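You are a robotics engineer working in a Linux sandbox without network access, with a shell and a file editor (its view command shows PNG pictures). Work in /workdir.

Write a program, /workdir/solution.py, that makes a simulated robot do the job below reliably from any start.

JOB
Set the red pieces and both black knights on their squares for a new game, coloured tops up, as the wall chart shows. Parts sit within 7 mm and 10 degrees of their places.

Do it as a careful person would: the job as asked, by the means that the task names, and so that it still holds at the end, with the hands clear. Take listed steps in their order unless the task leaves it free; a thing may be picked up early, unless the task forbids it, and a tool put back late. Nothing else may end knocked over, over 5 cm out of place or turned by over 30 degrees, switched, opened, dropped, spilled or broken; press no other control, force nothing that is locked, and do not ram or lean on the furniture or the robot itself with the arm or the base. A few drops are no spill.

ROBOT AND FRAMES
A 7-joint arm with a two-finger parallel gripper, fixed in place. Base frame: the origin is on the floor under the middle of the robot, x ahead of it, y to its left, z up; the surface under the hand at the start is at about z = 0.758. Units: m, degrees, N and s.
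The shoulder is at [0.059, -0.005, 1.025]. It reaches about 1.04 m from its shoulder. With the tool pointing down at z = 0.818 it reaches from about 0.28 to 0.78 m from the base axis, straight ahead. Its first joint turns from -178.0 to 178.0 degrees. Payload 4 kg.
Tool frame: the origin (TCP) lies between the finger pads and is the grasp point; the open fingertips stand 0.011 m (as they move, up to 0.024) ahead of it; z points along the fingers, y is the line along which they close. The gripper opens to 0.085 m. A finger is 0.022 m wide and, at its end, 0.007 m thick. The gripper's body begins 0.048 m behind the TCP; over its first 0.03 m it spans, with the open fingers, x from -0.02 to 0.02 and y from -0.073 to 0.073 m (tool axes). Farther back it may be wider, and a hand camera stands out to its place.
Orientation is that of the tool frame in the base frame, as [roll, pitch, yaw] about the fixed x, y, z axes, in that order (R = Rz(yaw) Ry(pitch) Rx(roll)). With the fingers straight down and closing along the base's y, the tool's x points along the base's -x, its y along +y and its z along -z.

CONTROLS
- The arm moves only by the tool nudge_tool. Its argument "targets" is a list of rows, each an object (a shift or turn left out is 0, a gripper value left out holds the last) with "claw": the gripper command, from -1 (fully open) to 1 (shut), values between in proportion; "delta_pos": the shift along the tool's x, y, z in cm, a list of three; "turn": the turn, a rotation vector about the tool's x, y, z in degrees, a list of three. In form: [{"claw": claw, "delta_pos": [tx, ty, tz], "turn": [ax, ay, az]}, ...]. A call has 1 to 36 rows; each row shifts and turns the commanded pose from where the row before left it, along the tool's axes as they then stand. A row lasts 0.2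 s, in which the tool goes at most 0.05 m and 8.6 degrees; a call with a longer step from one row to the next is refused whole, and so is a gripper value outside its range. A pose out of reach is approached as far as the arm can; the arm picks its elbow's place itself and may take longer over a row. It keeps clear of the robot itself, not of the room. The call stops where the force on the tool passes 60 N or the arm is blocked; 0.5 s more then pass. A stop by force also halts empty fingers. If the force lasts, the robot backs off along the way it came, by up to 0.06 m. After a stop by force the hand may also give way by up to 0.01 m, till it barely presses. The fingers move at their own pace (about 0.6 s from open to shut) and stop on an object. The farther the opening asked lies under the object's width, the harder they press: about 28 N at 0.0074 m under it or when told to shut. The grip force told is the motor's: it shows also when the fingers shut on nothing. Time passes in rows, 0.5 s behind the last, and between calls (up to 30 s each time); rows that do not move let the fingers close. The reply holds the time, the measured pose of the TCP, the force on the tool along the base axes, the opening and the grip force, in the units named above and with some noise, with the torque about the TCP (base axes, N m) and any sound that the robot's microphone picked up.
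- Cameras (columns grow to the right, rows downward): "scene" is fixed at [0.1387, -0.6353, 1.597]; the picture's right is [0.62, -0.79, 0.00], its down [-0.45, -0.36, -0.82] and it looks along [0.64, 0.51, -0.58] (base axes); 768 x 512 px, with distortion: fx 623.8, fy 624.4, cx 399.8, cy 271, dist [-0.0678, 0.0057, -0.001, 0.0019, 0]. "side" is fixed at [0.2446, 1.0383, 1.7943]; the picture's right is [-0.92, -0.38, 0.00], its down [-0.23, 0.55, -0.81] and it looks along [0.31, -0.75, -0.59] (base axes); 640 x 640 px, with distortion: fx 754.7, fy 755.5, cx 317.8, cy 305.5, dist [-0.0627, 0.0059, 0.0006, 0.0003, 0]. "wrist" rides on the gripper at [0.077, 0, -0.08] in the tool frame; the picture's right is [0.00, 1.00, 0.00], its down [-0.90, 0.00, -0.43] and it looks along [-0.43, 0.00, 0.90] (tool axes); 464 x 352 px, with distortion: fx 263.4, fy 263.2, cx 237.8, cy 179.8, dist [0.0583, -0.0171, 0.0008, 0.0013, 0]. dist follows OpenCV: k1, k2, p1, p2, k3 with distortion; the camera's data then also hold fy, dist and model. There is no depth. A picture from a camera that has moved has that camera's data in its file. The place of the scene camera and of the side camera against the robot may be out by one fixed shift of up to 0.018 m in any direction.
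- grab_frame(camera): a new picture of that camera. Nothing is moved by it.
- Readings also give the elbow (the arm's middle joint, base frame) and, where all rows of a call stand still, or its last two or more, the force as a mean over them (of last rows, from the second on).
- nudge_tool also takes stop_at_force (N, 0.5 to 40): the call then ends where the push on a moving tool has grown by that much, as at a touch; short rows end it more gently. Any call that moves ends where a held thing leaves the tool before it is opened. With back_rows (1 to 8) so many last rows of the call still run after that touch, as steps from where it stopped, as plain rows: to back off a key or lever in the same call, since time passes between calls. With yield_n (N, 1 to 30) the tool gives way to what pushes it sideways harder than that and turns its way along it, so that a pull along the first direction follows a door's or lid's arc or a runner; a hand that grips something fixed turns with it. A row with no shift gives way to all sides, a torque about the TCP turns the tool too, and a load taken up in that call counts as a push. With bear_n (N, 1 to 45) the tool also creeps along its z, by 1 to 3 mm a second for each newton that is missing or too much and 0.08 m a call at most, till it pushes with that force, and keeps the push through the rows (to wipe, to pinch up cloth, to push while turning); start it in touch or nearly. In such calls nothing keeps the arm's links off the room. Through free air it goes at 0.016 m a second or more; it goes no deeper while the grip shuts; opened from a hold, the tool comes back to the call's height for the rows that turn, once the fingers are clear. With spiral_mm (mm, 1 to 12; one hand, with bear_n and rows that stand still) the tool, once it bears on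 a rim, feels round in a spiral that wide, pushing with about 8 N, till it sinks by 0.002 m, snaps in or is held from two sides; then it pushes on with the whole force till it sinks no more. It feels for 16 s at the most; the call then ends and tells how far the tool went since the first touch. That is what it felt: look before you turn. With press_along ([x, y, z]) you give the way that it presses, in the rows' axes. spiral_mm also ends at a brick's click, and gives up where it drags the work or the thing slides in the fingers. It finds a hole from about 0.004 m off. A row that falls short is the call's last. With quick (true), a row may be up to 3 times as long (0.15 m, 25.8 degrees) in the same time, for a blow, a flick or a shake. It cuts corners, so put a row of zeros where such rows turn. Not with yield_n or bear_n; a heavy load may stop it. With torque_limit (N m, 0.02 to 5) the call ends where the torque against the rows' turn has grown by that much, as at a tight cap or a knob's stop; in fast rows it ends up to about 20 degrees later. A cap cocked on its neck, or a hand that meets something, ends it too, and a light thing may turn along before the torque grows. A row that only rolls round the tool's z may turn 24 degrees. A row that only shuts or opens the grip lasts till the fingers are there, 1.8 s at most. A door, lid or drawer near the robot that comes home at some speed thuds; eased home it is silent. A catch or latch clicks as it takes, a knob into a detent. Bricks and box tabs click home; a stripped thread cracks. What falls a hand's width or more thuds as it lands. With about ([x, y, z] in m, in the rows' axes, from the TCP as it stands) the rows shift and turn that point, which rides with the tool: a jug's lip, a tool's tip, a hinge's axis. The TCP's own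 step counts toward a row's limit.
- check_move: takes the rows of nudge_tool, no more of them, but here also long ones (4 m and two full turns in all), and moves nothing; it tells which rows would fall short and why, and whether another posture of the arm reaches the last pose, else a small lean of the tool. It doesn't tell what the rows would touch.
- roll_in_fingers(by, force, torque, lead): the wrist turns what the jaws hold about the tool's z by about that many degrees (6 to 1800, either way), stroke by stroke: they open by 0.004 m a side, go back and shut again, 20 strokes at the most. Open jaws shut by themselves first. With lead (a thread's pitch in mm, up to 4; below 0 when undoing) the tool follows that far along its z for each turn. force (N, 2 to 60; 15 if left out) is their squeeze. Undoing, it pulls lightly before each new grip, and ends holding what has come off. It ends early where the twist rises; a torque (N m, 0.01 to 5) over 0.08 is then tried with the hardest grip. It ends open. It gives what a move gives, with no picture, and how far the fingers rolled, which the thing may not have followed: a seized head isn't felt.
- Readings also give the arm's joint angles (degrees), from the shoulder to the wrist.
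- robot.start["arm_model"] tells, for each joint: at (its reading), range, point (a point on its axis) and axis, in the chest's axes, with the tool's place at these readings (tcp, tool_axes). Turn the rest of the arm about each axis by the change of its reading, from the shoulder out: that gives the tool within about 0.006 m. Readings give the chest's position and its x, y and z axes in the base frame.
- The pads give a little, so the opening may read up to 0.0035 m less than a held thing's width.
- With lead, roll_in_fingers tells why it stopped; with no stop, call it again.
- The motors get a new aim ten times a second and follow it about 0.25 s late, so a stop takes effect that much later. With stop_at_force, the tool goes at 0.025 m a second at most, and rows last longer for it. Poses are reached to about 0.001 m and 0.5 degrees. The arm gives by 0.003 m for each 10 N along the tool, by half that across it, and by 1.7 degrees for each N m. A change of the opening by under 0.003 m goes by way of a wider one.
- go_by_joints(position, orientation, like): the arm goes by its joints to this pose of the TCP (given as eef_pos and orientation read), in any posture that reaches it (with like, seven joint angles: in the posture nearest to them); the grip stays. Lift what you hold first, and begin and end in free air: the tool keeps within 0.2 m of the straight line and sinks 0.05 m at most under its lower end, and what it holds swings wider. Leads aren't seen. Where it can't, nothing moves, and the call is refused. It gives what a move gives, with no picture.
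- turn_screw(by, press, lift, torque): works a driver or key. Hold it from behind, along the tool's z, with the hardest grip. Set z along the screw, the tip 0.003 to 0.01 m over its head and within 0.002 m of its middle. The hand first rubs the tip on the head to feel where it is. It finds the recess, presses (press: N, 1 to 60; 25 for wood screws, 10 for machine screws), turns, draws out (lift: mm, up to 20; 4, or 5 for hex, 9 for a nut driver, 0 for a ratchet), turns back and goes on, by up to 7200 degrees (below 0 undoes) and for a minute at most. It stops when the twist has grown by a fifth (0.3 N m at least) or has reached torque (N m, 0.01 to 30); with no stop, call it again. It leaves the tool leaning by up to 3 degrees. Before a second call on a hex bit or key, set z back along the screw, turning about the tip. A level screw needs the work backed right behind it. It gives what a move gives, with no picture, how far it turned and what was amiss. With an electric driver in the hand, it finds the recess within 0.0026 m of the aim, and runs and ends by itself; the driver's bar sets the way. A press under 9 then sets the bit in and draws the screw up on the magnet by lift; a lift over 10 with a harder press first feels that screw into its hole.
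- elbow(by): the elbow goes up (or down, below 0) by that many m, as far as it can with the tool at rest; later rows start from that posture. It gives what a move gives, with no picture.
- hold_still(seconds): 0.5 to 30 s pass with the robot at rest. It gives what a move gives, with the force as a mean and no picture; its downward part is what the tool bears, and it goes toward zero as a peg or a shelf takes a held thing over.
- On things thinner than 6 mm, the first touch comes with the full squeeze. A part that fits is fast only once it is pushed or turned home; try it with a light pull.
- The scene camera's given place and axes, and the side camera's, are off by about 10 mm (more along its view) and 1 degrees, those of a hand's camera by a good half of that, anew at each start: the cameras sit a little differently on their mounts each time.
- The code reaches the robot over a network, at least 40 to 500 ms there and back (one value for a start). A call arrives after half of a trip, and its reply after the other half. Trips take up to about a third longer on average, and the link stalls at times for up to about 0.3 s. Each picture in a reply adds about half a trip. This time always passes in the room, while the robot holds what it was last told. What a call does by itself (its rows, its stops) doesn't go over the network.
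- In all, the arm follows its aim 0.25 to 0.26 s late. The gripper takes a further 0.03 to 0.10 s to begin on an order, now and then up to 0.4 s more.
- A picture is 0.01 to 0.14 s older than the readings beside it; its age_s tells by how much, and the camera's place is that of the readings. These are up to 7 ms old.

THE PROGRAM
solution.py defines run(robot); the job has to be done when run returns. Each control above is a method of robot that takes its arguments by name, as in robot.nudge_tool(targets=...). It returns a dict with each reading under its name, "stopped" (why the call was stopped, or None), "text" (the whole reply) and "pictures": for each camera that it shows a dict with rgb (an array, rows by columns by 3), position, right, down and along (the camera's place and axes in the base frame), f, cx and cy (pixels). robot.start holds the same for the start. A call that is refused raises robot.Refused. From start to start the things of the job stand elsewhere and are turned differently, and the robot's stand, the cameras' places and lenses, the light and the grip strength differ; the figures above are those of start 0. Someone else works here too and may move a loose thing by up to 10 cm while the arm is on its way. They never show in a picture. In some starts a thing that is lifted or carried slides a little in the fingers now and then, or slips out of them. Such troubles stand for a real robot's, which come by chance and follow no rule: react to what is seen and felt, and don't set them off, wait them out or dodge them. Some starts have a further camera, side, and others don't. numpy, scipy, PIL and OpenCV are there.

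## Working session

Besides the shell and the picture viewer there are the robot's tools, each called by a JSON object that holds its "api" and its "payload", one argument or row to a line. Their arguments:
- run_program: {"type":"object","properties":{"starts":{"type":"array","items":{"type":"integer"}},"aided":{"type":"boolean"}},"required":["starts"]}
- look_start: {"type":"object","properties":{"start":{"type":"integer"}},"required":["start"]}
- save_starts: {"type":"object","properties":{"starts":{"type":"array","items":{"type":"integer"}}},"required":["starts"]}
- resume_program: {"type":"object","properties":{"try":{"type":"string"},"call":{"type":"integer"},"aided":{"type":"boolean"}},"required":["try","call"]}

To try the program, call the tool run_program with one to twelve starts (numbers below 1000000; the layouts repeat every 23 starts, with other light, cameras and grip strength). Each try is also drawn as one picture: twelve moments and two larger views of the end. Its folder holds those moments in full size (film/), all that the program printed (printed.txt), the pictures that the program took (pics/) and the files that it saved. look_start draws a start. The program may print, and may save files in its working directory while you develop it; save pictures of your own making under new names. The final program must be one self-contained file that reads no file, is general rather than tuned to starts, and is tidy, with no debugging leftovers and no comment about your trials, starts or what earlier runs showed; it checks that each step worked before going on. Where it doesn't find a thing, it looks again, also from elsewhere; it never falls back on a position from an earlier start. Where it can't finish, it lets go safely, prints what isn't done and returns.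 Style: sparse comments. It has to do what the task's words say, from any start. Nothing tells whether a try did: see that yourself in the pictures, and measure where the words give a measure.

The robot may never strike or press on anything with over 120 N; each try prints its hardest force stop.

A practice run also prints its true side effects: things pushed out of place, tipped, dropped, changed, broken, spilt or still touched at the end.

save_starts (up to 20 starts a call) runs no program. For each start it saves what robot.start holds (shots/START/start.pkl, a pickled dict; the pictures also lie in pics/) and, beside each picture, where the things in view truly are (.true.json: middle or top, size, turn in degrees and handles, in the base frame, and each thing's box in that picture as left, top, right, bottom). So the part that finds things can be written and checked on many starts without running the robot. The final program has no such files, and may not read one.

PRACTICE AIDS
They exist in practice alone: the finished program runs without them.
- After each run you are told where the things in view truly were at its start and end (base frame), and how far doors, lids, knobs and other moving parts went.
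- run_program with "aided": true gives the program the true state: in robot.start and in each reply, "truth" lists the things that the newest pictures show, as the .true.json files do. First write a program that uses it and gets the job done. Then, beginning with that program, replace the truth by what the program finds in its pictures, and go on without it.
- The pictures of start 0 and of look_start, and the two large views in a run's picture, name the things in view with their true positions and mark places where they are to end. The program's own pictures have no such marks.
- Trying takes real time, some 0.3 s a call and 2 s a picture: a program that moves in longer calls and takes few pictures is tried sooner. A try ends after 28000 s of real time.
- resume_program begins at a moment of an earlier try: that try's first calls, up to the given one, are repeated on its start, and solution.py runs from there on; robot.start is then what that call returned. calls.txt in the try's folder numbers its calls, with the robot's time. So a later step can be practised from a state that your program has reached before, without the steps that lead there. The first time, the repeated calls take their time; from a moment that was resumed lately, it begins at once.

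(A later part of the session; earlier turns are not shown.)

View /workdir/v/a.png

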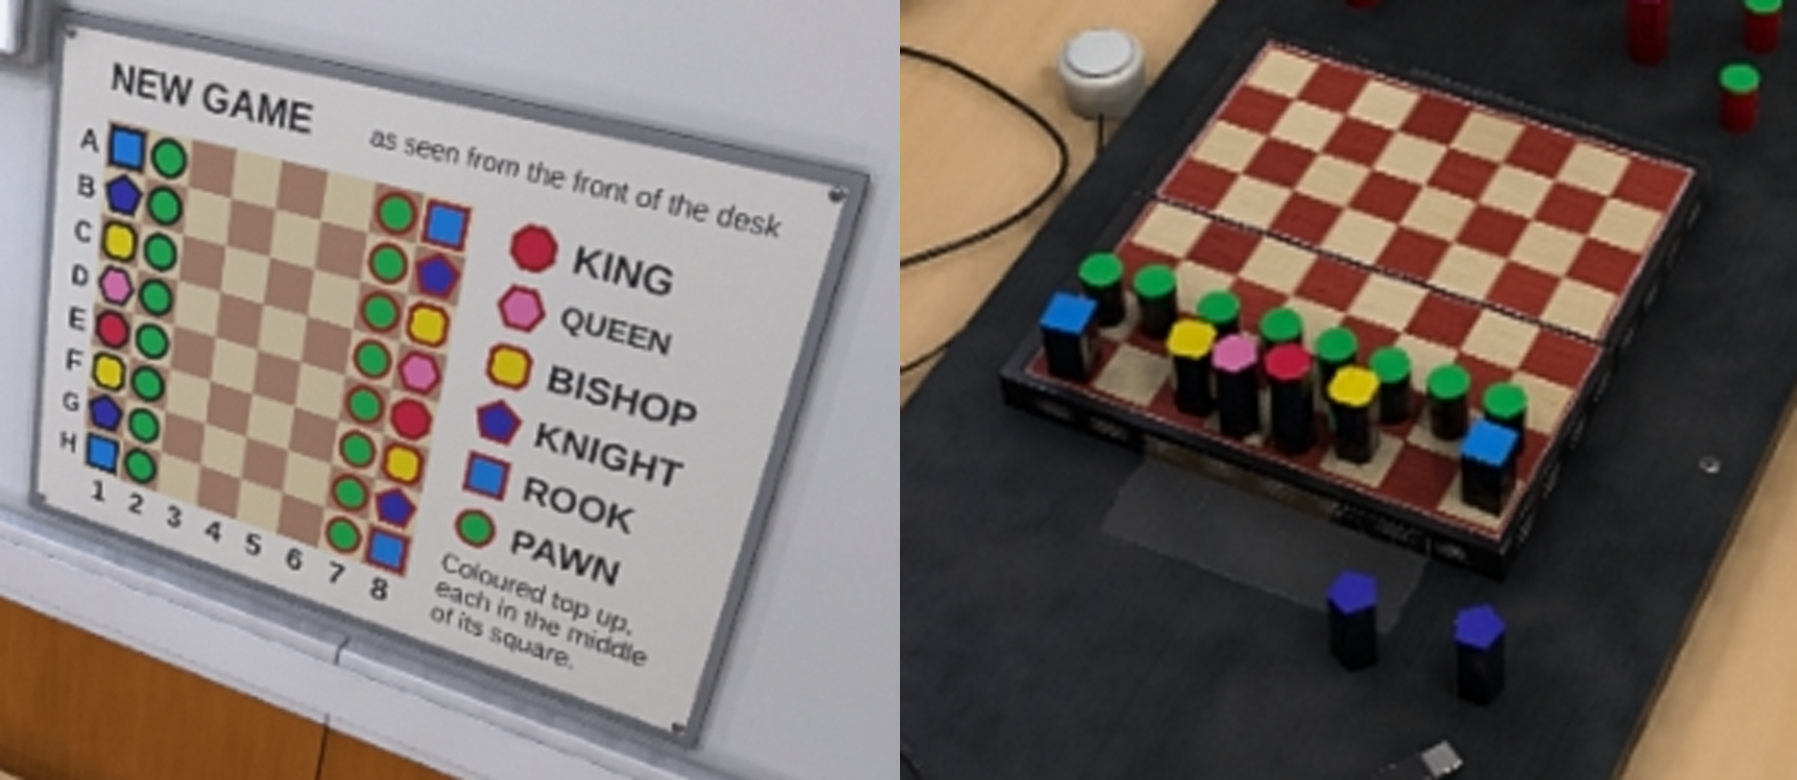

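View /workdir/v/b.png

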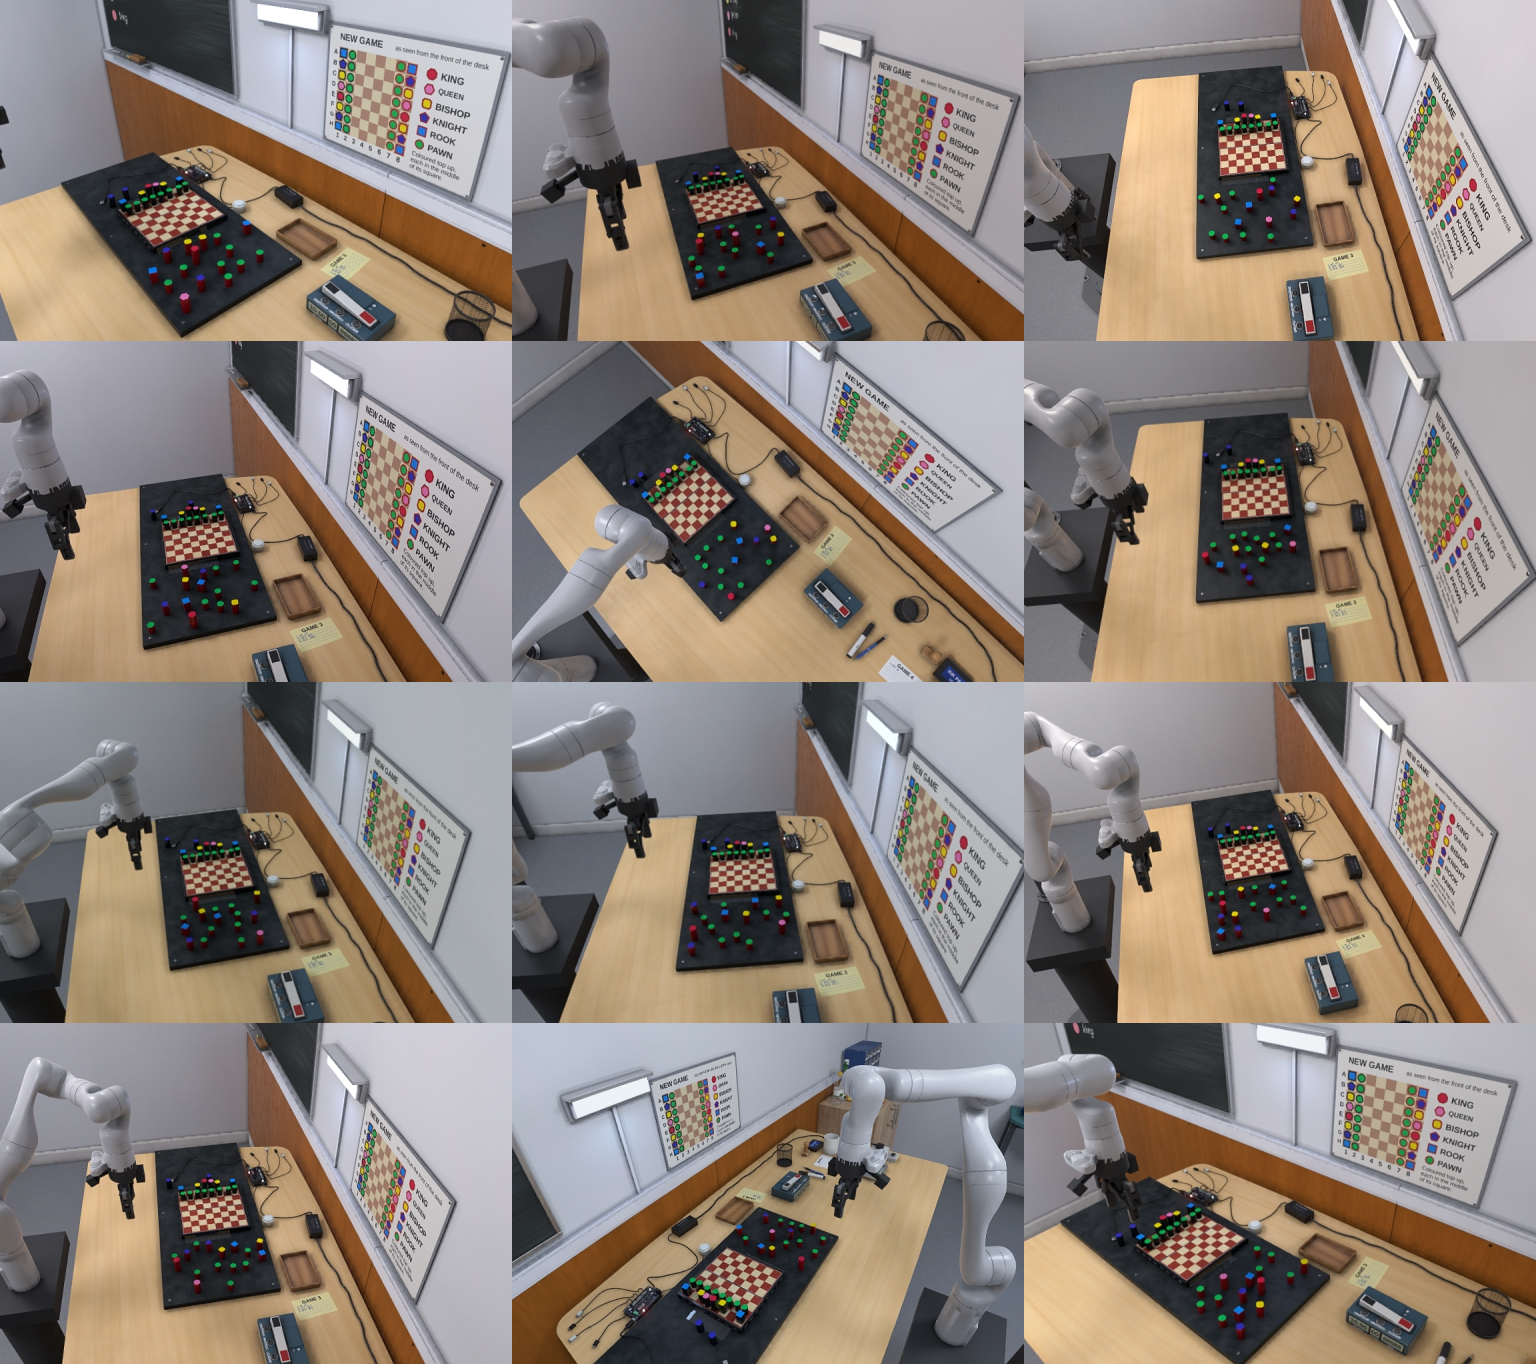

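```bash
cd /workdir; cat > kin.py <<'E'
import numpy as np,pickle
from scipy.spatial.transform import Rotation as Rot
s=pickle.load(open('shots/0/start.pkl','rb'))
M=s['arm_model']
def fk(q):
    R=np.eye(3);t=np.zeros(3);pts=[];ax=[]
    for i in range(7):
        p=R@np.array(M['point'][i])+t;a=R@np.array(M['axis'][i]);a/=np.linalg.norm(a)
        pts.append(p);ax.append(a)
        Q=Rot.from_rotvec(a*np.radians(q[i]-M['at'][i])).as_matrix()
        R=Q@R;t=Q@(t-p)+p
    return R@np.array(M['tcp'])+t+np.array(s['chest position']),R@np.array(M['tool_axes']).T,np.array(pts)+np.array(s['chest position']),np.array(ax)
if __name__=='__main__':
    np.set_printoptions(precision=4,suppress=True)
    for q in [[0]*7,[0,40,0,60,0,80,0],[0,40,0,60,0,80,90],[0,40,0,60,0,80,175]]:
        p,R,pts,ax=fk(q);print(q,p,'\n',R)
    print(fk([0]*7)[2:])
    for i in range(23):
        s2=pickle.load(open(f'shots/{i}/start.pkl','rb'));print(i,s2['joint angles'],(fk(s2['joint angles'])[0]-s2['eef_pos']).round(4), s2['width'])
E
python3 kin.py
cat > solution.py <<'E'
import numpy as np,pickle,time
from scipy.spatial.transform import Rotation as Rot
def tool(yaw,tilt):
    return Rot.from_euler('z',yaw,degrees=True).as_matrix()@Rot.from_euler('y',-tilt,degrees=True).as_matrix()@np.diag([-1.,1,-1])
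def run(robot):
    log=[]
    st={'r':robot.start}
    def pose():
        r=st['r'];return np.array(r['eef_pos']),Rot.from_euler('xyz',r['orientation'],degrees=True).as_matrix()
    def rec(name,r):
        st['r']=r;log.append((name,r));print(name,list(r.get('pictures',{})),r['text'].replace('\n',' | '))
    def move(p,R,claw=None,**kw):
        p0,R0=pose();p=np.array(p);rv=Rot.from_matrix(R0.T@R).as_rotvec(degrees=True)
        n=int(max(np.linalg.norm(p-p0)/0.04,np.linalg.norm(rv)/8,1))+1
        rows=[]
        for i in range(n):
            Ri=R0@Rot.from_rotvec(rv*i/n,degrees=True).as_matrix()
            row={'delta_pos':(Ri.T@(p-p0)/n*100).tolist(),'turn':(rv/n).tolist()}
            if claw is not None: row['claw']=claw
            rows.append(row)
        if not kw: rows+=[{},{}]
        print('CHECK',robot.check_move(targets=rows))
        t=time.time();r=robot.nudge_tool(targets=rows,**kw);print('wall',time.time()-t)
        rec('move %s'%p,r)
        p1,R1=pose();print('   err',((p1-p)*1000).round(1),Rot.from_matrix(R.T@R1).as_rotvec(degrees=True).round(2))
    def look(c='wrist'):
        r=robot.grab_frame(camera=c);log.append(('look',r));print('look',r.keys(),r['text'])
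    move([0.60,0.19,0.96],tool(0,0));look()
    move([0.70,0.19,0.92],tool(0,-10));look()
    move([0.66,0.30,0.90],tool(30,0));look()
    move([0.66,0.22,0.90],tool(90,0));look()
    move([0.66,0.19,0.92],tool(170,0));look()
    move([0.70,0.28,0.87],tool(180,-25));look()
    move([0.70,-0.05,0.92],tool(180,-25));look()
    move([0.45,-0.05,0.85],tool(90,0));look();look('scene');look('side')
    for c in [-0.5,0,0.3,0.4,0.5,0.6,1.0]:
        rec('claw %s'%c,robot.nudge_tool(targets=[{'claw':c}]));look()
    move([0.45,-0.05,0.79],tool(0,0),claw=0.5);look();look('scene');look('side')
    pickle.dump(log,open('log.pkl','wb'))
E
```

```text
[0, 0, 0, 0, 0, 0, 0] [0.06   0.0014 2.0694] 
 [[-1.     -0.0002  0.    ]
 [ 0.0002 -1.     -0.    ]
 [ 0.     -0.      1.    ]]
[0, 40, 0, 60, 0, 80, 0] [0.6402 0.0013 0.983 ] 
 [[ 1.      0.0001 -0.    ]
 [ 0.0001 -1.     -0.0001]
 [-0.      0.0001 -1.    ]]
[0, 40, 0, 60, 0, 80, 90] [0.6402 0.0013 0.983 ] 
 [[-0.0001  1.     -0.    ]
 [ 1.      0.0001 -0.0001]
 [-0.0001 -0.     -1.    ]]
[0, 40, 0, 60, 0, 80, 175] [0.6402 0.0013 0.983 ] 
 [[-0.9962  0.087  -0.    ]
 [ 0.087   0.9962 -0.0001]
 [ 0.     -0.0001 -1.    ]]
(array([[ 0.0601,  0.    ,  0.8964],
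       [ 0.06  , -0.0054,  1.0248],
       [ 0.0601, -0.0118,  1.2352],
       [ 0.0601, -0.0054,  1.4456],
       [ 0.0601,  0.001 ,  1.654 ],
       [ 0.0601,  0.0012,  1.7599],
       [ 0.06  ,  0.0014,  1.9274]]), array([[ 0.    ,  0.    ,  1.    ],
       [ 0.    ,  1.    ,  0.    ],
       [ 0.0001,  0.    , -1.    ],
       [ 0.    ,  1.    , -0.0001],
       [-0.    , -0.0001, -1.    ],
       [ 0.    ,  1.    , -0.    ],
       [-0.    ,  0.    , -1.    ]]))
0 [-13.5, 26.6, -47.9, 80.4, 19.7, 81.6, 145.8] [-0.0003 -0.0003  0.0001] 0.0853
1 [2.1, 15.2, -30.8, 83.7, 7.8, 83.2, 147.0] [ 0.0001 -0.0002  0.0004] 0.0849
2 [64.6, 4.8, -0.4, 92.0, 0.0, 83.3, 114.9] [ 0.0001 -0.0003 -0.0003] 0.0854
3 [-48.3, 35.2, -88.6, 81.5, 35.5, 96.2, 144.3] [-0.0002 -0.0006 -0.0002] 0.0849
4 [-27.6, 25.6, -71.8, 79.1, 24.3, 92.2, 138.6] [-0.      0.0002 -0.0003] 0.0851
5 [-20.8, 23.7, -61.4, 88.5, 21.0, 80.4, 137.9] [ 0.     -0.0005 -0.0001] 0.0854
6 [51.7, 17.9, -3.1, 93.1, 1.0, 69.1, 125.0] [-0.0004 -0.0003 -0.0004] 0.0853
7 [11.9, 29.3, 43.2, 81.1, -20.1, 77.4, -148.0] [ 0.0004 -0.0001  0.0001] 0.0854
8 [-27.4, 24.3, -65.6, 86.3, 22.2, 83.7, 141.3] [-0.0005  0.0002 -0.0001] 0.0852
9 [-35.4, 23.4, -63.6, 87.3, 21.1, 82.3, 150.9] [0.0003 0.0003 0.0004] 0.085
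10 [-21.7, 26.6, 24.5, 73.9, -10.8, 81.8, -134.5] [ 0.0003  0.0003 -0.0003] 0.0852
11 [-30.9, 22.7, 20.0, 68.4, -7.6, 90.1, -130.5] [ 0.0007  0.0002 -0.    ] 0.0854
12 [51.8, 16.0, -0.3, 88.4, 0.1, 75.5, 127.9] [0.0004 0.0003 0.0003] 0.0851
13 [-9.7, 13.7, 32.6, 80.1, -7.3, 88.3, -138.3] [-0.0002 -0.0003  0.0001] 0.0852
14 [-31.8, 14.7, 24.0, 80.1, -5.9, 86.4, -124.6] [ 0.0001 -0.0004  0.0001] 0.0851
15 [4.2, 11.5, 35.1, 86.2, -6.6, 84.3, -148.9] [0.0004 0.0001 0.0001] 0.0851
16 [-31.5, 34.9, -53.9, 78.4, 27.9, 80.5, 158.2] [-0.      0.0006 -0.0004] 0.0853
17 [-1.0, 12.7, 28.0, 82.9, -6.0, 85.9, -151.2] [-0.0004  0.0003 -0.0002] 0.0854
18 [127.7, -51.1, 76.7, 95.9, 49.6, 96.5, 129.3] [ 0.0003 -0.0002 -0.0001] 0.0851
19 [127.3, -42.7, 78.9, 86.9, 42.5, 99.8, 136.7] [ 0.0003  0.0005 -0.    ] 0.0851
20 [-15.8, 13.8, 29.9, 79.7, -6.9, 88.3, -134.8] [0.0001 0.0006 0.0002] 0.0852
21 [-140.6, -41.2, -82.2, 87.8, -41.1, 96.8, -125.0] [0.0001 0.0001 0.0003] 0.0851
22 [123.4, -34.8, 81.1, 92.4, 34.4, 93.0, 137.8] [ 0.0006 -0.0002 -0.0003] 0.0852
```

{"api": "run_program", "payload": {
  "starts": [0],
  "aided": true
}}

```text
start 0: the program ran to its end; ended at 25 s after 45 calls; force stops 0; side effects: none; picture: runs/003_start0/film.png
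truly, at the start (base frame, m): chess pawn middle [0.775, -0.13, 0.773], turned -83.0 degrees; chess pawn middle [0.584, 0.022, 0.773], turned -74.0 degrees; chess pawn middle [0.797, 0.014, 0.773], turned 114.0 degrees; chess pawn middle [0.55, -0.018, 0.773], turned 120.0 degrees; chess pawn middle [0.553, -0.094, 0.773], turned 131.0 degrees; chess pawn middle [0.739, -0.047, 0.773], turned -30.0 degrees; chess pawn middle [0.804, -0.035, 0.773], turned 175.0 degrees; chess pawn middle [0.593, -0.037, 0.773], turned -58.0 degrees; chess rook middle [0.698, -0.051, 0.775], turned -170.0 degrees; chess knight middle [0.643, -0.077, 0.778], turned -22.0 degrees; chess bishop middle [0.637, -0.143, 0.778], turned 134.0 degrees; chess queen middle [0.644, -0.006, 0.781], turned -160.0 degrees; chess king middle [0.694, -0.096, 0.783], turned -36.0 degrees; chess bishop middle [0.829, -0.135, 0.778], turned -123.0 degrees; chess knight middle [0.558, -0.153, 0.778], turned -135.0 degrees; chess rook middle [0.594, -0.111, 0.775], turned -93.0 degrees
truly, at the end (base frame, m): chess pawn middle [0.775, -0.13, 0.773], turned -83.0 degrees; chess pawn middle [0.584, 0.022, 0.773], turned -74.0 degrees; chess pawn middle [0.797, 0.014, 0.773], turned 114.0 degrees; chess pawn middle [0.55, -0.018, 0.773], turned 120.0 degrees; chess pawn middle [0.553, -0.094, 0.773], turned 131.0 degrees; chess pawn middle [0.739, -0.047, 0.773], turned -30.0 degrees; chess pawn middle [0.804, -0.035, 0.773], turned 175.0 degrees; chess pawn middle [0.593, -0.037, 0.773], turned -58.0 degrees; chess rook middle [0.698, -0.051, 0.775], turned -170.0 degrees; chess knight middle [0.643, -0.077, 0.778], turned -22.0 degrees; chess bishop middle [0.637, -0.143, 0.778], turned 134.0 degrees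; chess queen middle [0.644, -0.006, 0.781], turned -160.0 degrees; chess king middle [0.694, -0.096, 0.783], turned -36.0 degrees; chess bishop middle [0.829, -0.135, 0.778], turned -123.0 degrees; chess knight middle [0.558, -0.153, 0.778], turned -135.0 degrees; chess rook middle [0.594, -0.111, 0.775], turned -93.0 degrees
 -0.094, 0.773], 'size': [0.018, 0.018, 0.03], 'yaw': 131.0, 'tilt': 0, 'foot_top_z': [0.758, 0.787]}, {'name': 'chess pawn', 'centre': [0.739, -0.047, 0.773], 'size': [0.018, 0.018, 0.03], 'yaw': -30.0, 'tilt': 0, 'foot_top_z': [0.758, 0.787]}, {'name': 'chess pawn', 'centre': [0.804, -0.035, 0.773], 'size': [0.018, 0.018, 0.03], 'yaw': 175.0, 'tilt': 0, 'foot_top_z': [0.758, 0.787]}, {'name': 'chess pawn', 'centre': [0.593, -0.037, 0.773], 'size': [0.018, 0.018, 0.03], 'yaw': -58.0, 'tilt': 0, 'foot_top_z': [0.758, 0.787]}, {'name': 'chess rook', 'centre': [0.698, -0.051, 0.775], 'size': [0.019, 0.019, 0.035], 'yaw': -170.0, 'tilt': 0, 'foot_top_z': [0.758, 0.793]}, {'name': 'chess knight', 'centre': [0.643, -0.077, 0.778], 'size': [0.021, 0.02, 0.04], 'yaw': -22.0, 'tilt': 0, 'foot_top_z': [0.758, 0.798]}, {'name': 'chess bishop', 'centre': [0.637, -0.143, 0.778], 'size': [0.018, 0.018, 0.04], 'yaw': 134.0, 'tilt': 0, 'foot_top_z': [0.758, 0.798]}, {'name': 'chess queen', 'centre': [0.644, -0.006, 0.781], 'size': [0.021, 0.018, 0.046], 'yaw': -160.0, 'tilt': 0, 'foot_top_z': [0.758, 0.804]}, {'name': 'chess king', 'centre': [0.694, -0.096, 0.783], 'size': [0.019, 0.019, 0.051], 'yaw': -36.0, 'tilt': 0, 'foot_top_z': [0.758, 0.809]}, {'name': 'chess bishop', 'centre': [0.829, -0.135, 0.778], 'size': [0.018, 0.018, 0.04], 'yaw': -123.0, 'tilt': 0, 'foot_top_z': [0.758, 0.798]}, {'name': 'chess knight', 'centre': [0.558, -0.153, 0.778], 'size': [0.021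, 0.02, 0.04], 'yaw': -135.0, 'tilt': 0, 'foot_top_z': [0.758, 0.798]}, {'name': 'chess rook', 'centre': [0.594, -0.111, 0.775], 'size': [0.019, 0.019, 0.035], 'yaw': -93.0, 'tilt': 0, 'foot_top_z': [0.758, 0.793]}], 'pictures': {}}
wall 1.3335027694702148
move [ 0.45 -0.05  0.79] [] time_s: 24.3 | eef_pos: [0.4489, -0.0503, 0.7909] | orientation: [-179.9, -0.1, 179.9] | ft_force: [-0.2, 0.1, -0.1] | mean force: [-0.39, -0.57, 0.0] | wrist_torque: [0.01, 0.0, 0.02] | width: 0.0205 | finger_force: 0.0 | joint angles: [-51.1, 82.9, -95.4, 114.4, 81.2, 92.1, 116.2] | elbow: [0.3152, -0.3323, 1.0853] | joints allow a turn about the tool's z of: [360.0, -60.0] | chest position: [0.0001, -0.0, 1.0248] | chest axes: [[1.0, 0.0, 0.0], [0.0, 1.0, 0.0], [0.0, 0.0, 1.0]]
   err [-1.1 -0.3  0.9] [0.1 0.1 0.1]
look dict_keys(['stopped', 'text', 'taken', 'truth', 'pictures']) taken
look dict_keys(['stopped', 'text', 'taken', 'truth', 'pictures']) taken
look dict_keys(['stopped', 'text', 'taken', 'truth', 'pictures']) taken
```

```bash
cd /workdir; ls runs/003_start0 runs/003_start0/pics; sed -e "s/'truth': .*//" runs/003_start0/printed.txt | cut -c1-520 | grep -v '^look' | head -60; cat runs/003_start0/calls.txt | cut -c1-150| head
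```

```text
runs/003_start0:
calls.txt
film
film.png
log.pkl
pics
printed.txt
solution.py

runs/003_start0/pics:
000_scene.json
000_scene.png
000_side.json
000_side.png
000_wrist.json
000_wrist.png
003_wrist.json
003_wrist.png
006_wrist.json
006_wrist.png
010_wrist.json
010_wrist.png
013_wrist.json
013_wrist.png
016_wrist.json
016_wrist.png
019_wrist.json
019_wrist.png
023_wrist.json
023_wrist.png
026_wrist.json
026_wrist.png
027_scene.json
027_scene.png
028_side.json
028_side.png
030_wrist.json
030_wrist.png
032_wrist.json
032_wrist.png
034_wrist.json
034_wrist.png
036_wrist.json
036_wrist.png
039_wrist.json
039_wrist.png
041_wrist.json
041_wrist.png
043_wrist.json
043_wrist.png
046_wrist.json
046_wrist.png
048_scene.json
048_scene.png
049_side.json
049_side.png
CHECK {'stopped': None, 'text': 'every row is in reach', 'every row is in reach': '', 
wall 1.6340839862823486
move [0.6  0.19 0.96] [] time_s: 1.9 | eef_pos: [0.6014, 0.1908, 0.9589] | orientation: [-179.9, 0.0, 180.0] | ft_force: [0.0, -0.4, -0.8] | mean force: [0.34, 0.35, -0.53] | wrist_torque: [0.01, 0.02, 0.02] | width: 0.0853 | finger_force: 0.2 | joint angles: [0.8, 46.0, -41.3, 63.6, 28.8, 80.0, 142.3] | elbow: [0.36, -0.0016, 1.3204] | joints allow a turn about the tool's z of: [360.0, -40.0] | chest position: [0.0001, -0.0, 1.0248] | chest axes: [[1.0, 0.0, 0.0], [0.0, 1.0, 0.0], [0.0, 0.0, 1.0]]
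   err [ 1.4  0.8 -1.1] [0.1 0.  0. ]
CHECK {'stopped': None, 'text': 'would fall short: row 3 (row 3: joint 4 at its end (1 is at the shoulder); short by 0.008 m and 1.0 degrees; no clear posture reaches the last pose from here; it does with the tool turned by [10.0, -11.0, -2.0] degrees about the base axes)', 'would fall short': 'row 3 (row 3: joint 4 at its end (1 is at the shoulder); short by 0.008 m and 1.0 degrees; no clear posture reaches the last pose from here; it does with the tool turned by [10.0, -11.0, -2.0] degrees about the base axes)', 
wall 1.2040059566497803
move [0.7  0.19 0.92] [] time_s: 3.9 | eef_pos: [0.6894, 0.1908, 0.9265] | orientation: [179.9, -9.1, 179.9] | ft_force: [0.3, 0.4, 0.6] | wrist_torque: [-0.01, -0.01, 0.01] | width: 0.0853 | finger_force: 0.1 | joint angles: [14.5, 72.5, -35.5, 4.8, 31.6, 112.2, 161.6] | elbow: [0.4475, 0.0938, 1.1552] | out of reach, approached as far as the arm can: row 3 (row 3: joint 4 at its end (1 is at the shoulder); short by 0.009 m and 1.0 degrees) | joints allow a turn about the tool's z of: [330.0, -10.0] | chest positi
   err [-10.6   0.8   6.5] [-0.12 -0.9   0.1 ]
CHECK {'stopped': None, 'text': 'every row is in reach', 'every row is in reach': '', 
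wall 1.1921908855438232
move [0.66 0.3  0.9 ] [] time_s: 6.2 | eef_pos: [0.6588, 0.2985, 0.8976] | orientation: [-179.8, 0.1, -149.8] | ft_force: [0.8, -0.3, 0.2] | mean force: [0.1, 0.28, -0.48] | wrist_torque: [-0.01, 0.0, 0.02] | width: 0.0853 | finger_force: 0.0 | joint angles: [16.1, 62.3, -38.9, 38.5, 34.1, 86.2, 171.0] | elbow: [0.4151, 0.0937, 1.2259] | joints allow a turn about the tool's z of: [360.0, -10.0] | chest position: [0.0001, -0.0, 1.0248] | chest axes: [[1.0, 0.0, 0.0], [0.0, 1.0, 0.0], [0.0, 0.0, 1.0]]
   err [-1.2 -1.5 -2.4] [ 0.2 -0.1 -0.2]
CHECK {'stopped': None, 'text': 'would fall short: row 3, 4, 5, 6, 7, 8 (row 3: joint 7 at its end (1 is at the shoulder); short by 0.009 m and 7.0 degrees; another posture of the arm reaches the last pose)', 'would fall short': 'row 3, 4, 5, 6, 7, 8 (row 3: joint 7 at its end (1 is at the shoulder); short by 0.009 m and 7.0 degrees; another posture of the arm reaches the last pose)', 
wall 1.263089656829834
move [0.66 0.22 0.9 ] [] time_s: 8.5 | eef_pos: [0.6598, 0.2766, 0.8976] | orientation: [179.9, -0.2, -134.3] | ft_force: [-0.8, -0.8, 0.5] | wrist_torque: [0.06, 0.04, -0.02] | width: 0.0853 | finger_force: 0.1 | joint angles: [8.4, 79.3, -103.6, 41.0, 93.0, 107.2, 175.4] | elbow: [0.4758, 0.0452, 1.1087] | out of reach, approached as far as the arm can: row 3 (row 3: joint 7 at its end (1 is at the shoulder); short by 0.008 m and 7.0 degrees) | joints allow a turn about the tool's z of: [350.0, 0.0] | chest posit
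   err [-0.2 56.6 -2.4] [-0.17  0.15 44.3 ]
CHECK {'stopped': None, 'text': 'would fall short: row 1, 2, 3, 4, 5, 6, 7, 8, 9, 10, 11, 12, 13, 14, 15, 16 (row 1: joint 7 at its end (1 is at the shoulder); short by 0.006 m and 8.0 degrees; another posture of the arm reaches the last pose)', 'would fall short': 'row 1, 2, 3, 4, 5, 6, 7, 8, 9, 10, 11, 12, 13, 14, 15, 16 (row 1: joint 7 at its end (1 is at the shoulder); short by 0.006 m and 8.0 degrees; another posture of the arm reaches the last pose)', 
wall 0.8779580593109131
move [0.66 0.19 0.92] [] time_s: 9.5 | eef_pos: [0.6598, 0.277, 0.898] | orientation: [-180.0, -0.2, -134.2] | ft_force: [-0.3, 0.0, 0.4] | wrist_torque: [0.0, -0.01, -0.02] | width: 0.0853 | finger_force: 0.1 | joint angles: [8.5, 79.2, -103.5, 41.0, 93.0, 107.2, 175.5] | elbow: [0.4695, 0.047, 1.111] | out of reach, approached as far as the arm can: row 1 (row 1: joint 7 at its end (1 is at the shoulder); short by 0.005 m and 8.0 degrees) | joints allow a turn about the tool's z of: [350.0, 0.0] | chest position:
   err [ -0.2  87.  -22. ] [-2.200e-01  1.100e-01  1.242e+02]
CHECK {'stopped': None, 'text': 'would fall short: row 1, 2, 3, 4, 5, 6, 7, 8, 9, 10, 11, 12, 13, 14, 15, 16, 17 (row 1: joint 7 at its end (1 is at the shoulder); short by 0.003 m and 8.0 degrees; another posture of the arm reaches the last pose)', 'would fall short': 'row 1, 2, 3, 4, 5, 6, 7, 8, 9, 10, 11, 12, 13, 14, 15, 16, 17 (row 1: joint 7 at its end (1 is at the shoulder); short by 0.003 m and 8.0 degrees; another posture of the arm reaches the last pose)', 
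wall 0.9407415390014648
move [0.7  0.28 0.87] [] time_s: 10.5 | eef_pos: [0.6598, 0.277, 0.8979] | orientation: [-180.0, -0.2, -134.2] | ft_force: [-0.2, 0.0, -0.2] | wrist_torque: [0.0, 0.05, 0.03] | width: 0.0853 | finger_force: 0.1 | joint angles: [8.5, 79.2, -103.5, 41.0, 93.0, 107.2, 175.5] | elbow: [0.4695, 0.047, 1.111] | out of reach, approached as far as the arm can: row 1 (row 1: joint 7 at its end (1 is at the shoulder); short by 0.003 m and 8.0 degrees) | joints allow a turn about the tool's z of: [350.0, 0.0] | chest position
   err [-40.2  -3.   27.9] [-29.4  -12.23 131.53]
CHECK {'stopped': None, 'text': 'would fall short: row 1, 2, 3, 4, 5, 6, 7, 8, 9, 10, 11, 12, 13, 14, 15, 16, 17 (row 1: joint 7 at its end (1 is at the shoulder); short by 0.019 m and 8.0 degrees; another posture of the arm reaches the last pose)', 'would fall short': 'row 1, 2, 3, 4, 5, 6, 7, 8, 9, 10, 11, 12, 13, 14, 15, 16, 17 (row 1: joint 7 at its end (1 is at the shoulder); short by 0.019 m and 8.0 degrees; another posture of the arm reaches the last pose)', 
wall 0.5476691722869873
move [ 0.7  -0.05  0.92] [] time_s: 11.4 | eef_pos: [0.6598, 0.277, 0.8979] | orientation: [-180.0, -0.2, -134.2] | ft_force: [0.5, 0.2, -1.0] | wrist_torque: [0.0, -0.02, 0.01] | width: 0.0853 | finger_force: 0.1 | joint angles: [8.5, 79.2, -103.5, 41.0, 93.0, 107.2, 175.5] | elbow: [0.4695, 0.047, 1.111] | out of reach, approached as far as the arm can: row 1 (row 1: joint 7 at its end (1 is at the shoulder); short by 0.019 m and 8.0 degrees) | joints allow a turn about the tool's z of: [350.0, 0.0] | chest posit
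   err [-40.2 327.  -22.1] [-29.4  -12.23 131.53]
CHECK {'stopped': None, 'text': 'would fall short: row 4, 5, 6, 7, 8, 9, 10 (row 4: joint 7 at its end (1 is at the shoulder); short by 0.025 m and 3.0 degrees; another posture of the arm reaches the last pose)', 'would fall short': 'row 4, 5, 6, 7, 8, 9, 10 (row 4: joint 7 at its end (1 is at the shoulder); short by 0.025 m and 3.0 degrees; another posture of the arm reaches the last pose)', 
wall 1.1172800064086914
move [ 0.45 -0.05  0.85] [] time_s: 13.3 | eef_pos: [0.5844, 0.1606, 0.878] | orientation: [179.9, 0.1, -118.7] | ft_force: [0.4, -0.9, -0.4] | wrist_torque: [0.0, 0.02, -0.02] | width: 0.0853 | finger_force: 0.0 | joint angles: [-12.2, 85.8, -112.1, 77.4, 90.6, 112.4, 175.5] | elbow: [0.4643, -0.1057, 1.0624] | out of reach, approached as far as the arm can: row 4 (row 4: joint 7 at its end (1 is at the shoulder); short by 0.017 m and 2.0 degrees) | joints allow a turn about the tool's z of: [350.0, 0.0] | chest p
   err [134.4 210.6  28. ] [-0.07 -0.12 28.7 ]
claw -0.5 [] time_s: 14.7 | eef_pos: [0.5844, 0.161, 0.8781] | orientation: [180.0, 0.0, -118.7] | ft_force: [0.3, -0.3, 0.1] | mean force: [-0.02, 0.07, -0.1] | wrist_torque: [0.0, -0.04, 0.01] | width: 0.0641 | finger_force: 0.0 | joint angles: [-12.1, 85.8, -112.1, 77.3, 90.6, 112.5, 175.4] | elbow: [0.4678, -0.1047, 1.0616] | joints allow a turn about the tool's z of: [350.0, 0.0] | chest position: [0.0001, -0.0, 1.0248] | chest axes: [[1.0, 0.0, 0.0], [0.0, 1.0, 0.0], [0.0, 0.0, 1.0]]
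claw 0 [] time_s: 15.8 | eef_pos: [0.5844, 0.161, 0.878] | orientation: [179.9, 0.0, -118.7] | ft_force: [0.0, -0.4, 0.0] | mean force: [-0.2, -0.22, -0.1] | wrist_torque: [0.03, 0.01, 0.01] | width: 0.042 | finger_force: 0.1 | joint angles: [-12.1, 85.8, -112.1, 77.3, 90.6, 112.5, 175.4] | elbow: [0.4678, -0.1047, 1.0616] | joints allow a turn about the tool's z of: [350.0, 0.0] | chest position: [0.0001, -0.0, 1.0248] | chest axes: [[1.0, 0.0, 0.0], [0.0, 1.0, 0.0], [0.0, 0.0, 1.0]]
claw 0.3 [] time_s: 16.9 | eef_pos: [0.5844, 0.161, 0.878] | orientation: [180.0, 0.0, -118.7] | ft_force: [0.8, -0.9, 0.2] | mean force: [-0.1, -0.11, 0.08] | wrist_torque: [-0.01, -0.01, -0.01] | width: 0.0299 | finger_force: 0.1 | joint angles: [-12.1, 85.8, -112.1, 77.3, 90.6, 112.5, 175.4] | elbow: [0.4678, -0.1047, 1.0616] | joints allow a turn about the tool's z of: [350.0, 0.0] | chest position: [0.0001, -0.0, 1.0248] | chest axes: [[1.0, 0.0, 0.0], [0.0, 1.0, 0.0], [0.0, 0.0, 1.0]]
claw 0.4 [] time_s: 18.0 | eef_pos: [0.5844, 0.161, 0.878] | orientation: [180.0, 0.0, -118.7] | ft_force: [-0.2, 0.0, 0.2] | mean force: [-0.15, 0.04, -0.43] | wrist_torque: [0.03, 0.0, 0.01] | width: 0.0255 | finger_force: 0.0 | joint angles: [-12.1, 85.8, -112.1, 77.3, 90.6, 112.5, 175.4] | elbow: [0.4678, -0.1047, 1.0616] | joints allow a turn about the tool's z of: [350.0, 0.0] | chest position: [0.0001, -0.0, 1.0248] | chest axes: [[1.0, 0.0, 0.0], [0.0, 1.0, 0.0], [0.0, 0.0, 1.0]]
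claw 0.5 [] time_s: 19.4 | eef_pos: [0.5844, 0.161, 0.878] | orientation: [180.0, 0.0, -118.7] | ft_force: [0.8, -0.1, -0.8] | mean force: [0.03, 0.02, -0.09] | wrist_torque: [-0.01, -0.02, -0.03] | width: 0.0213 | finger_force: 0.1 | joint angles: [-12.1, 85.8, -112.1, 77.3, 90.6, 112.5, 175.4] | elbow: [0.4678, -0.1047, 1.0616] | joints allow a turn about the tool's z of: [350.0, 0.0] | chest position: [0.0001, -0.0, 1.0248] | chest axes: [[1.0, 0.0, 0.0], [0.0, 1.0, 0.0], [0.0, 0.0, 1.0]]
claw 0.6 [] time_s: 20.4 | eef_pos: [0.5844, 0.161, 0.878] | orientation: [180.0, 0.0, -118.7] | ft_force: [-0.5, -0.1, -0.4] | mean force: [-0.03, -0.12, -0.24] | wrist_torque: [0.01, -0.01, -0.01] | width: 0.0173 | finger_force: 0.1 | joint angles: [-12.1, 85.8, -112.1, 77.3, 90.6, 112.5, 175.4] | elbow: [0.4678, -0.1047, 1.0616] | joints allow a turn about the tool's z of: [350.0, 0.0] | chest position: [0.0001, -0.0, 1.0248] | chest axes: [[1.0, 0.0, 0.0], [0.0, 1.0, 0.0], [0.0, 0.0, 1.0]]
claw 1.0 [] time_s: 21.5 | eef_pos: [0.5844, 0.161, 0.878] | orientation: [180.0, 0.0, -118.7] | ft_force: [-0.5, -0.1, 0.3] | mean force: [0.13, 0.14, 0.07] | wrist_torque: [-0.01, -0.02, -0.03] | width: 0.0 | finger_force: 21.3 | joint angles: [-12.1, 85.8, -112.1, 77.3, 90.6, 112.5, 175.4] | elbow: [0.4678, -0.1047, 1.0616] | joints allow a turn about the tool's z of: [350.0, 0.0] | chest position: [0.0001, -0.0, 1.0248] | chest axes: [[1.0, 0.0, 0.0], [0.0, 1.0, 0.0], [0.0, 0.0, 1.0]]
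CHECK {'stopped': None, 'text': 'every row is in reach', 'every row is in reach': '', 
wall 1.3335027694702148
move [ 0.45 -0.05  0.79] [] time_s: 24.3 | eef_pos: [0.4489, -0.0503, 0.7909] | orientation: [-179.9, -0.1, 179.9] | ft_force: [-0.2, 0.1, -0.1] | mean force: [-0.39, -0.57, 0.0] | wrist_torque: [0.01, 0.0, 0.02] | width: 0.0205 | finger_force: 0.0 | joint angles: [-51.1, 82.9, -95.4, 114.4, 81.2, 92.1, 116.2] | elbow: [0.3152, -0.3323, 1.0853] | joints allow a turn about the tool's z of: [360.0, -60.0] | chest position: [0.0001, -0.0, 1.0248] | chest axes: [[1.0, 0.0, 0.0], [0.0, 1.0, 0.0], [0.0, 0.0, 1.0]]
   err [-1.1 -0.3  0.9] [0.1 0.1 0.1]
1 0.1 s check_move
2 1.9 s nudge_tool
3 2.0 s grab_frame
4 2.1 s check_move
5 3.9 s nudge_tool
6 3.9 s grab_frame
7 4.1 s check_move
8 6.2 s nudge_tool
9 6.3 s grab_frame
10 6.4 s check_move
```

```bash
cd /workdir; python3 -c "
import cv2,numpy as np
d='runs/003_start0/pics/'
ims=[cv2.resize(cv2.imread(d+f'{i:03d}_wrist.png'),None,fx=2,fy=2,interpolation=cv2.INTER_CUBIC) for i in [3,10,13,39]]
cv2.imwrite('v/a.png',np.vstack([np.hstack(ims[k:k+2]) for k in range(0,4,2)]))
a=cv2.imread(d+'048_scene.png');b=cv2.imread(d+'049_side.png')
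cv2.imwrite('v/b.png',np.hstack([cv2.resize(a[212:512,20:320],None,fx=3,fy=3,interpolation=cv2.INTER_CUBIC),cv2.resize(b[170:470,330:630],None,fx=3,fy=3,interpolation=cv2.INTER_CUBIC)]))
"
```

```text
(no output)
```

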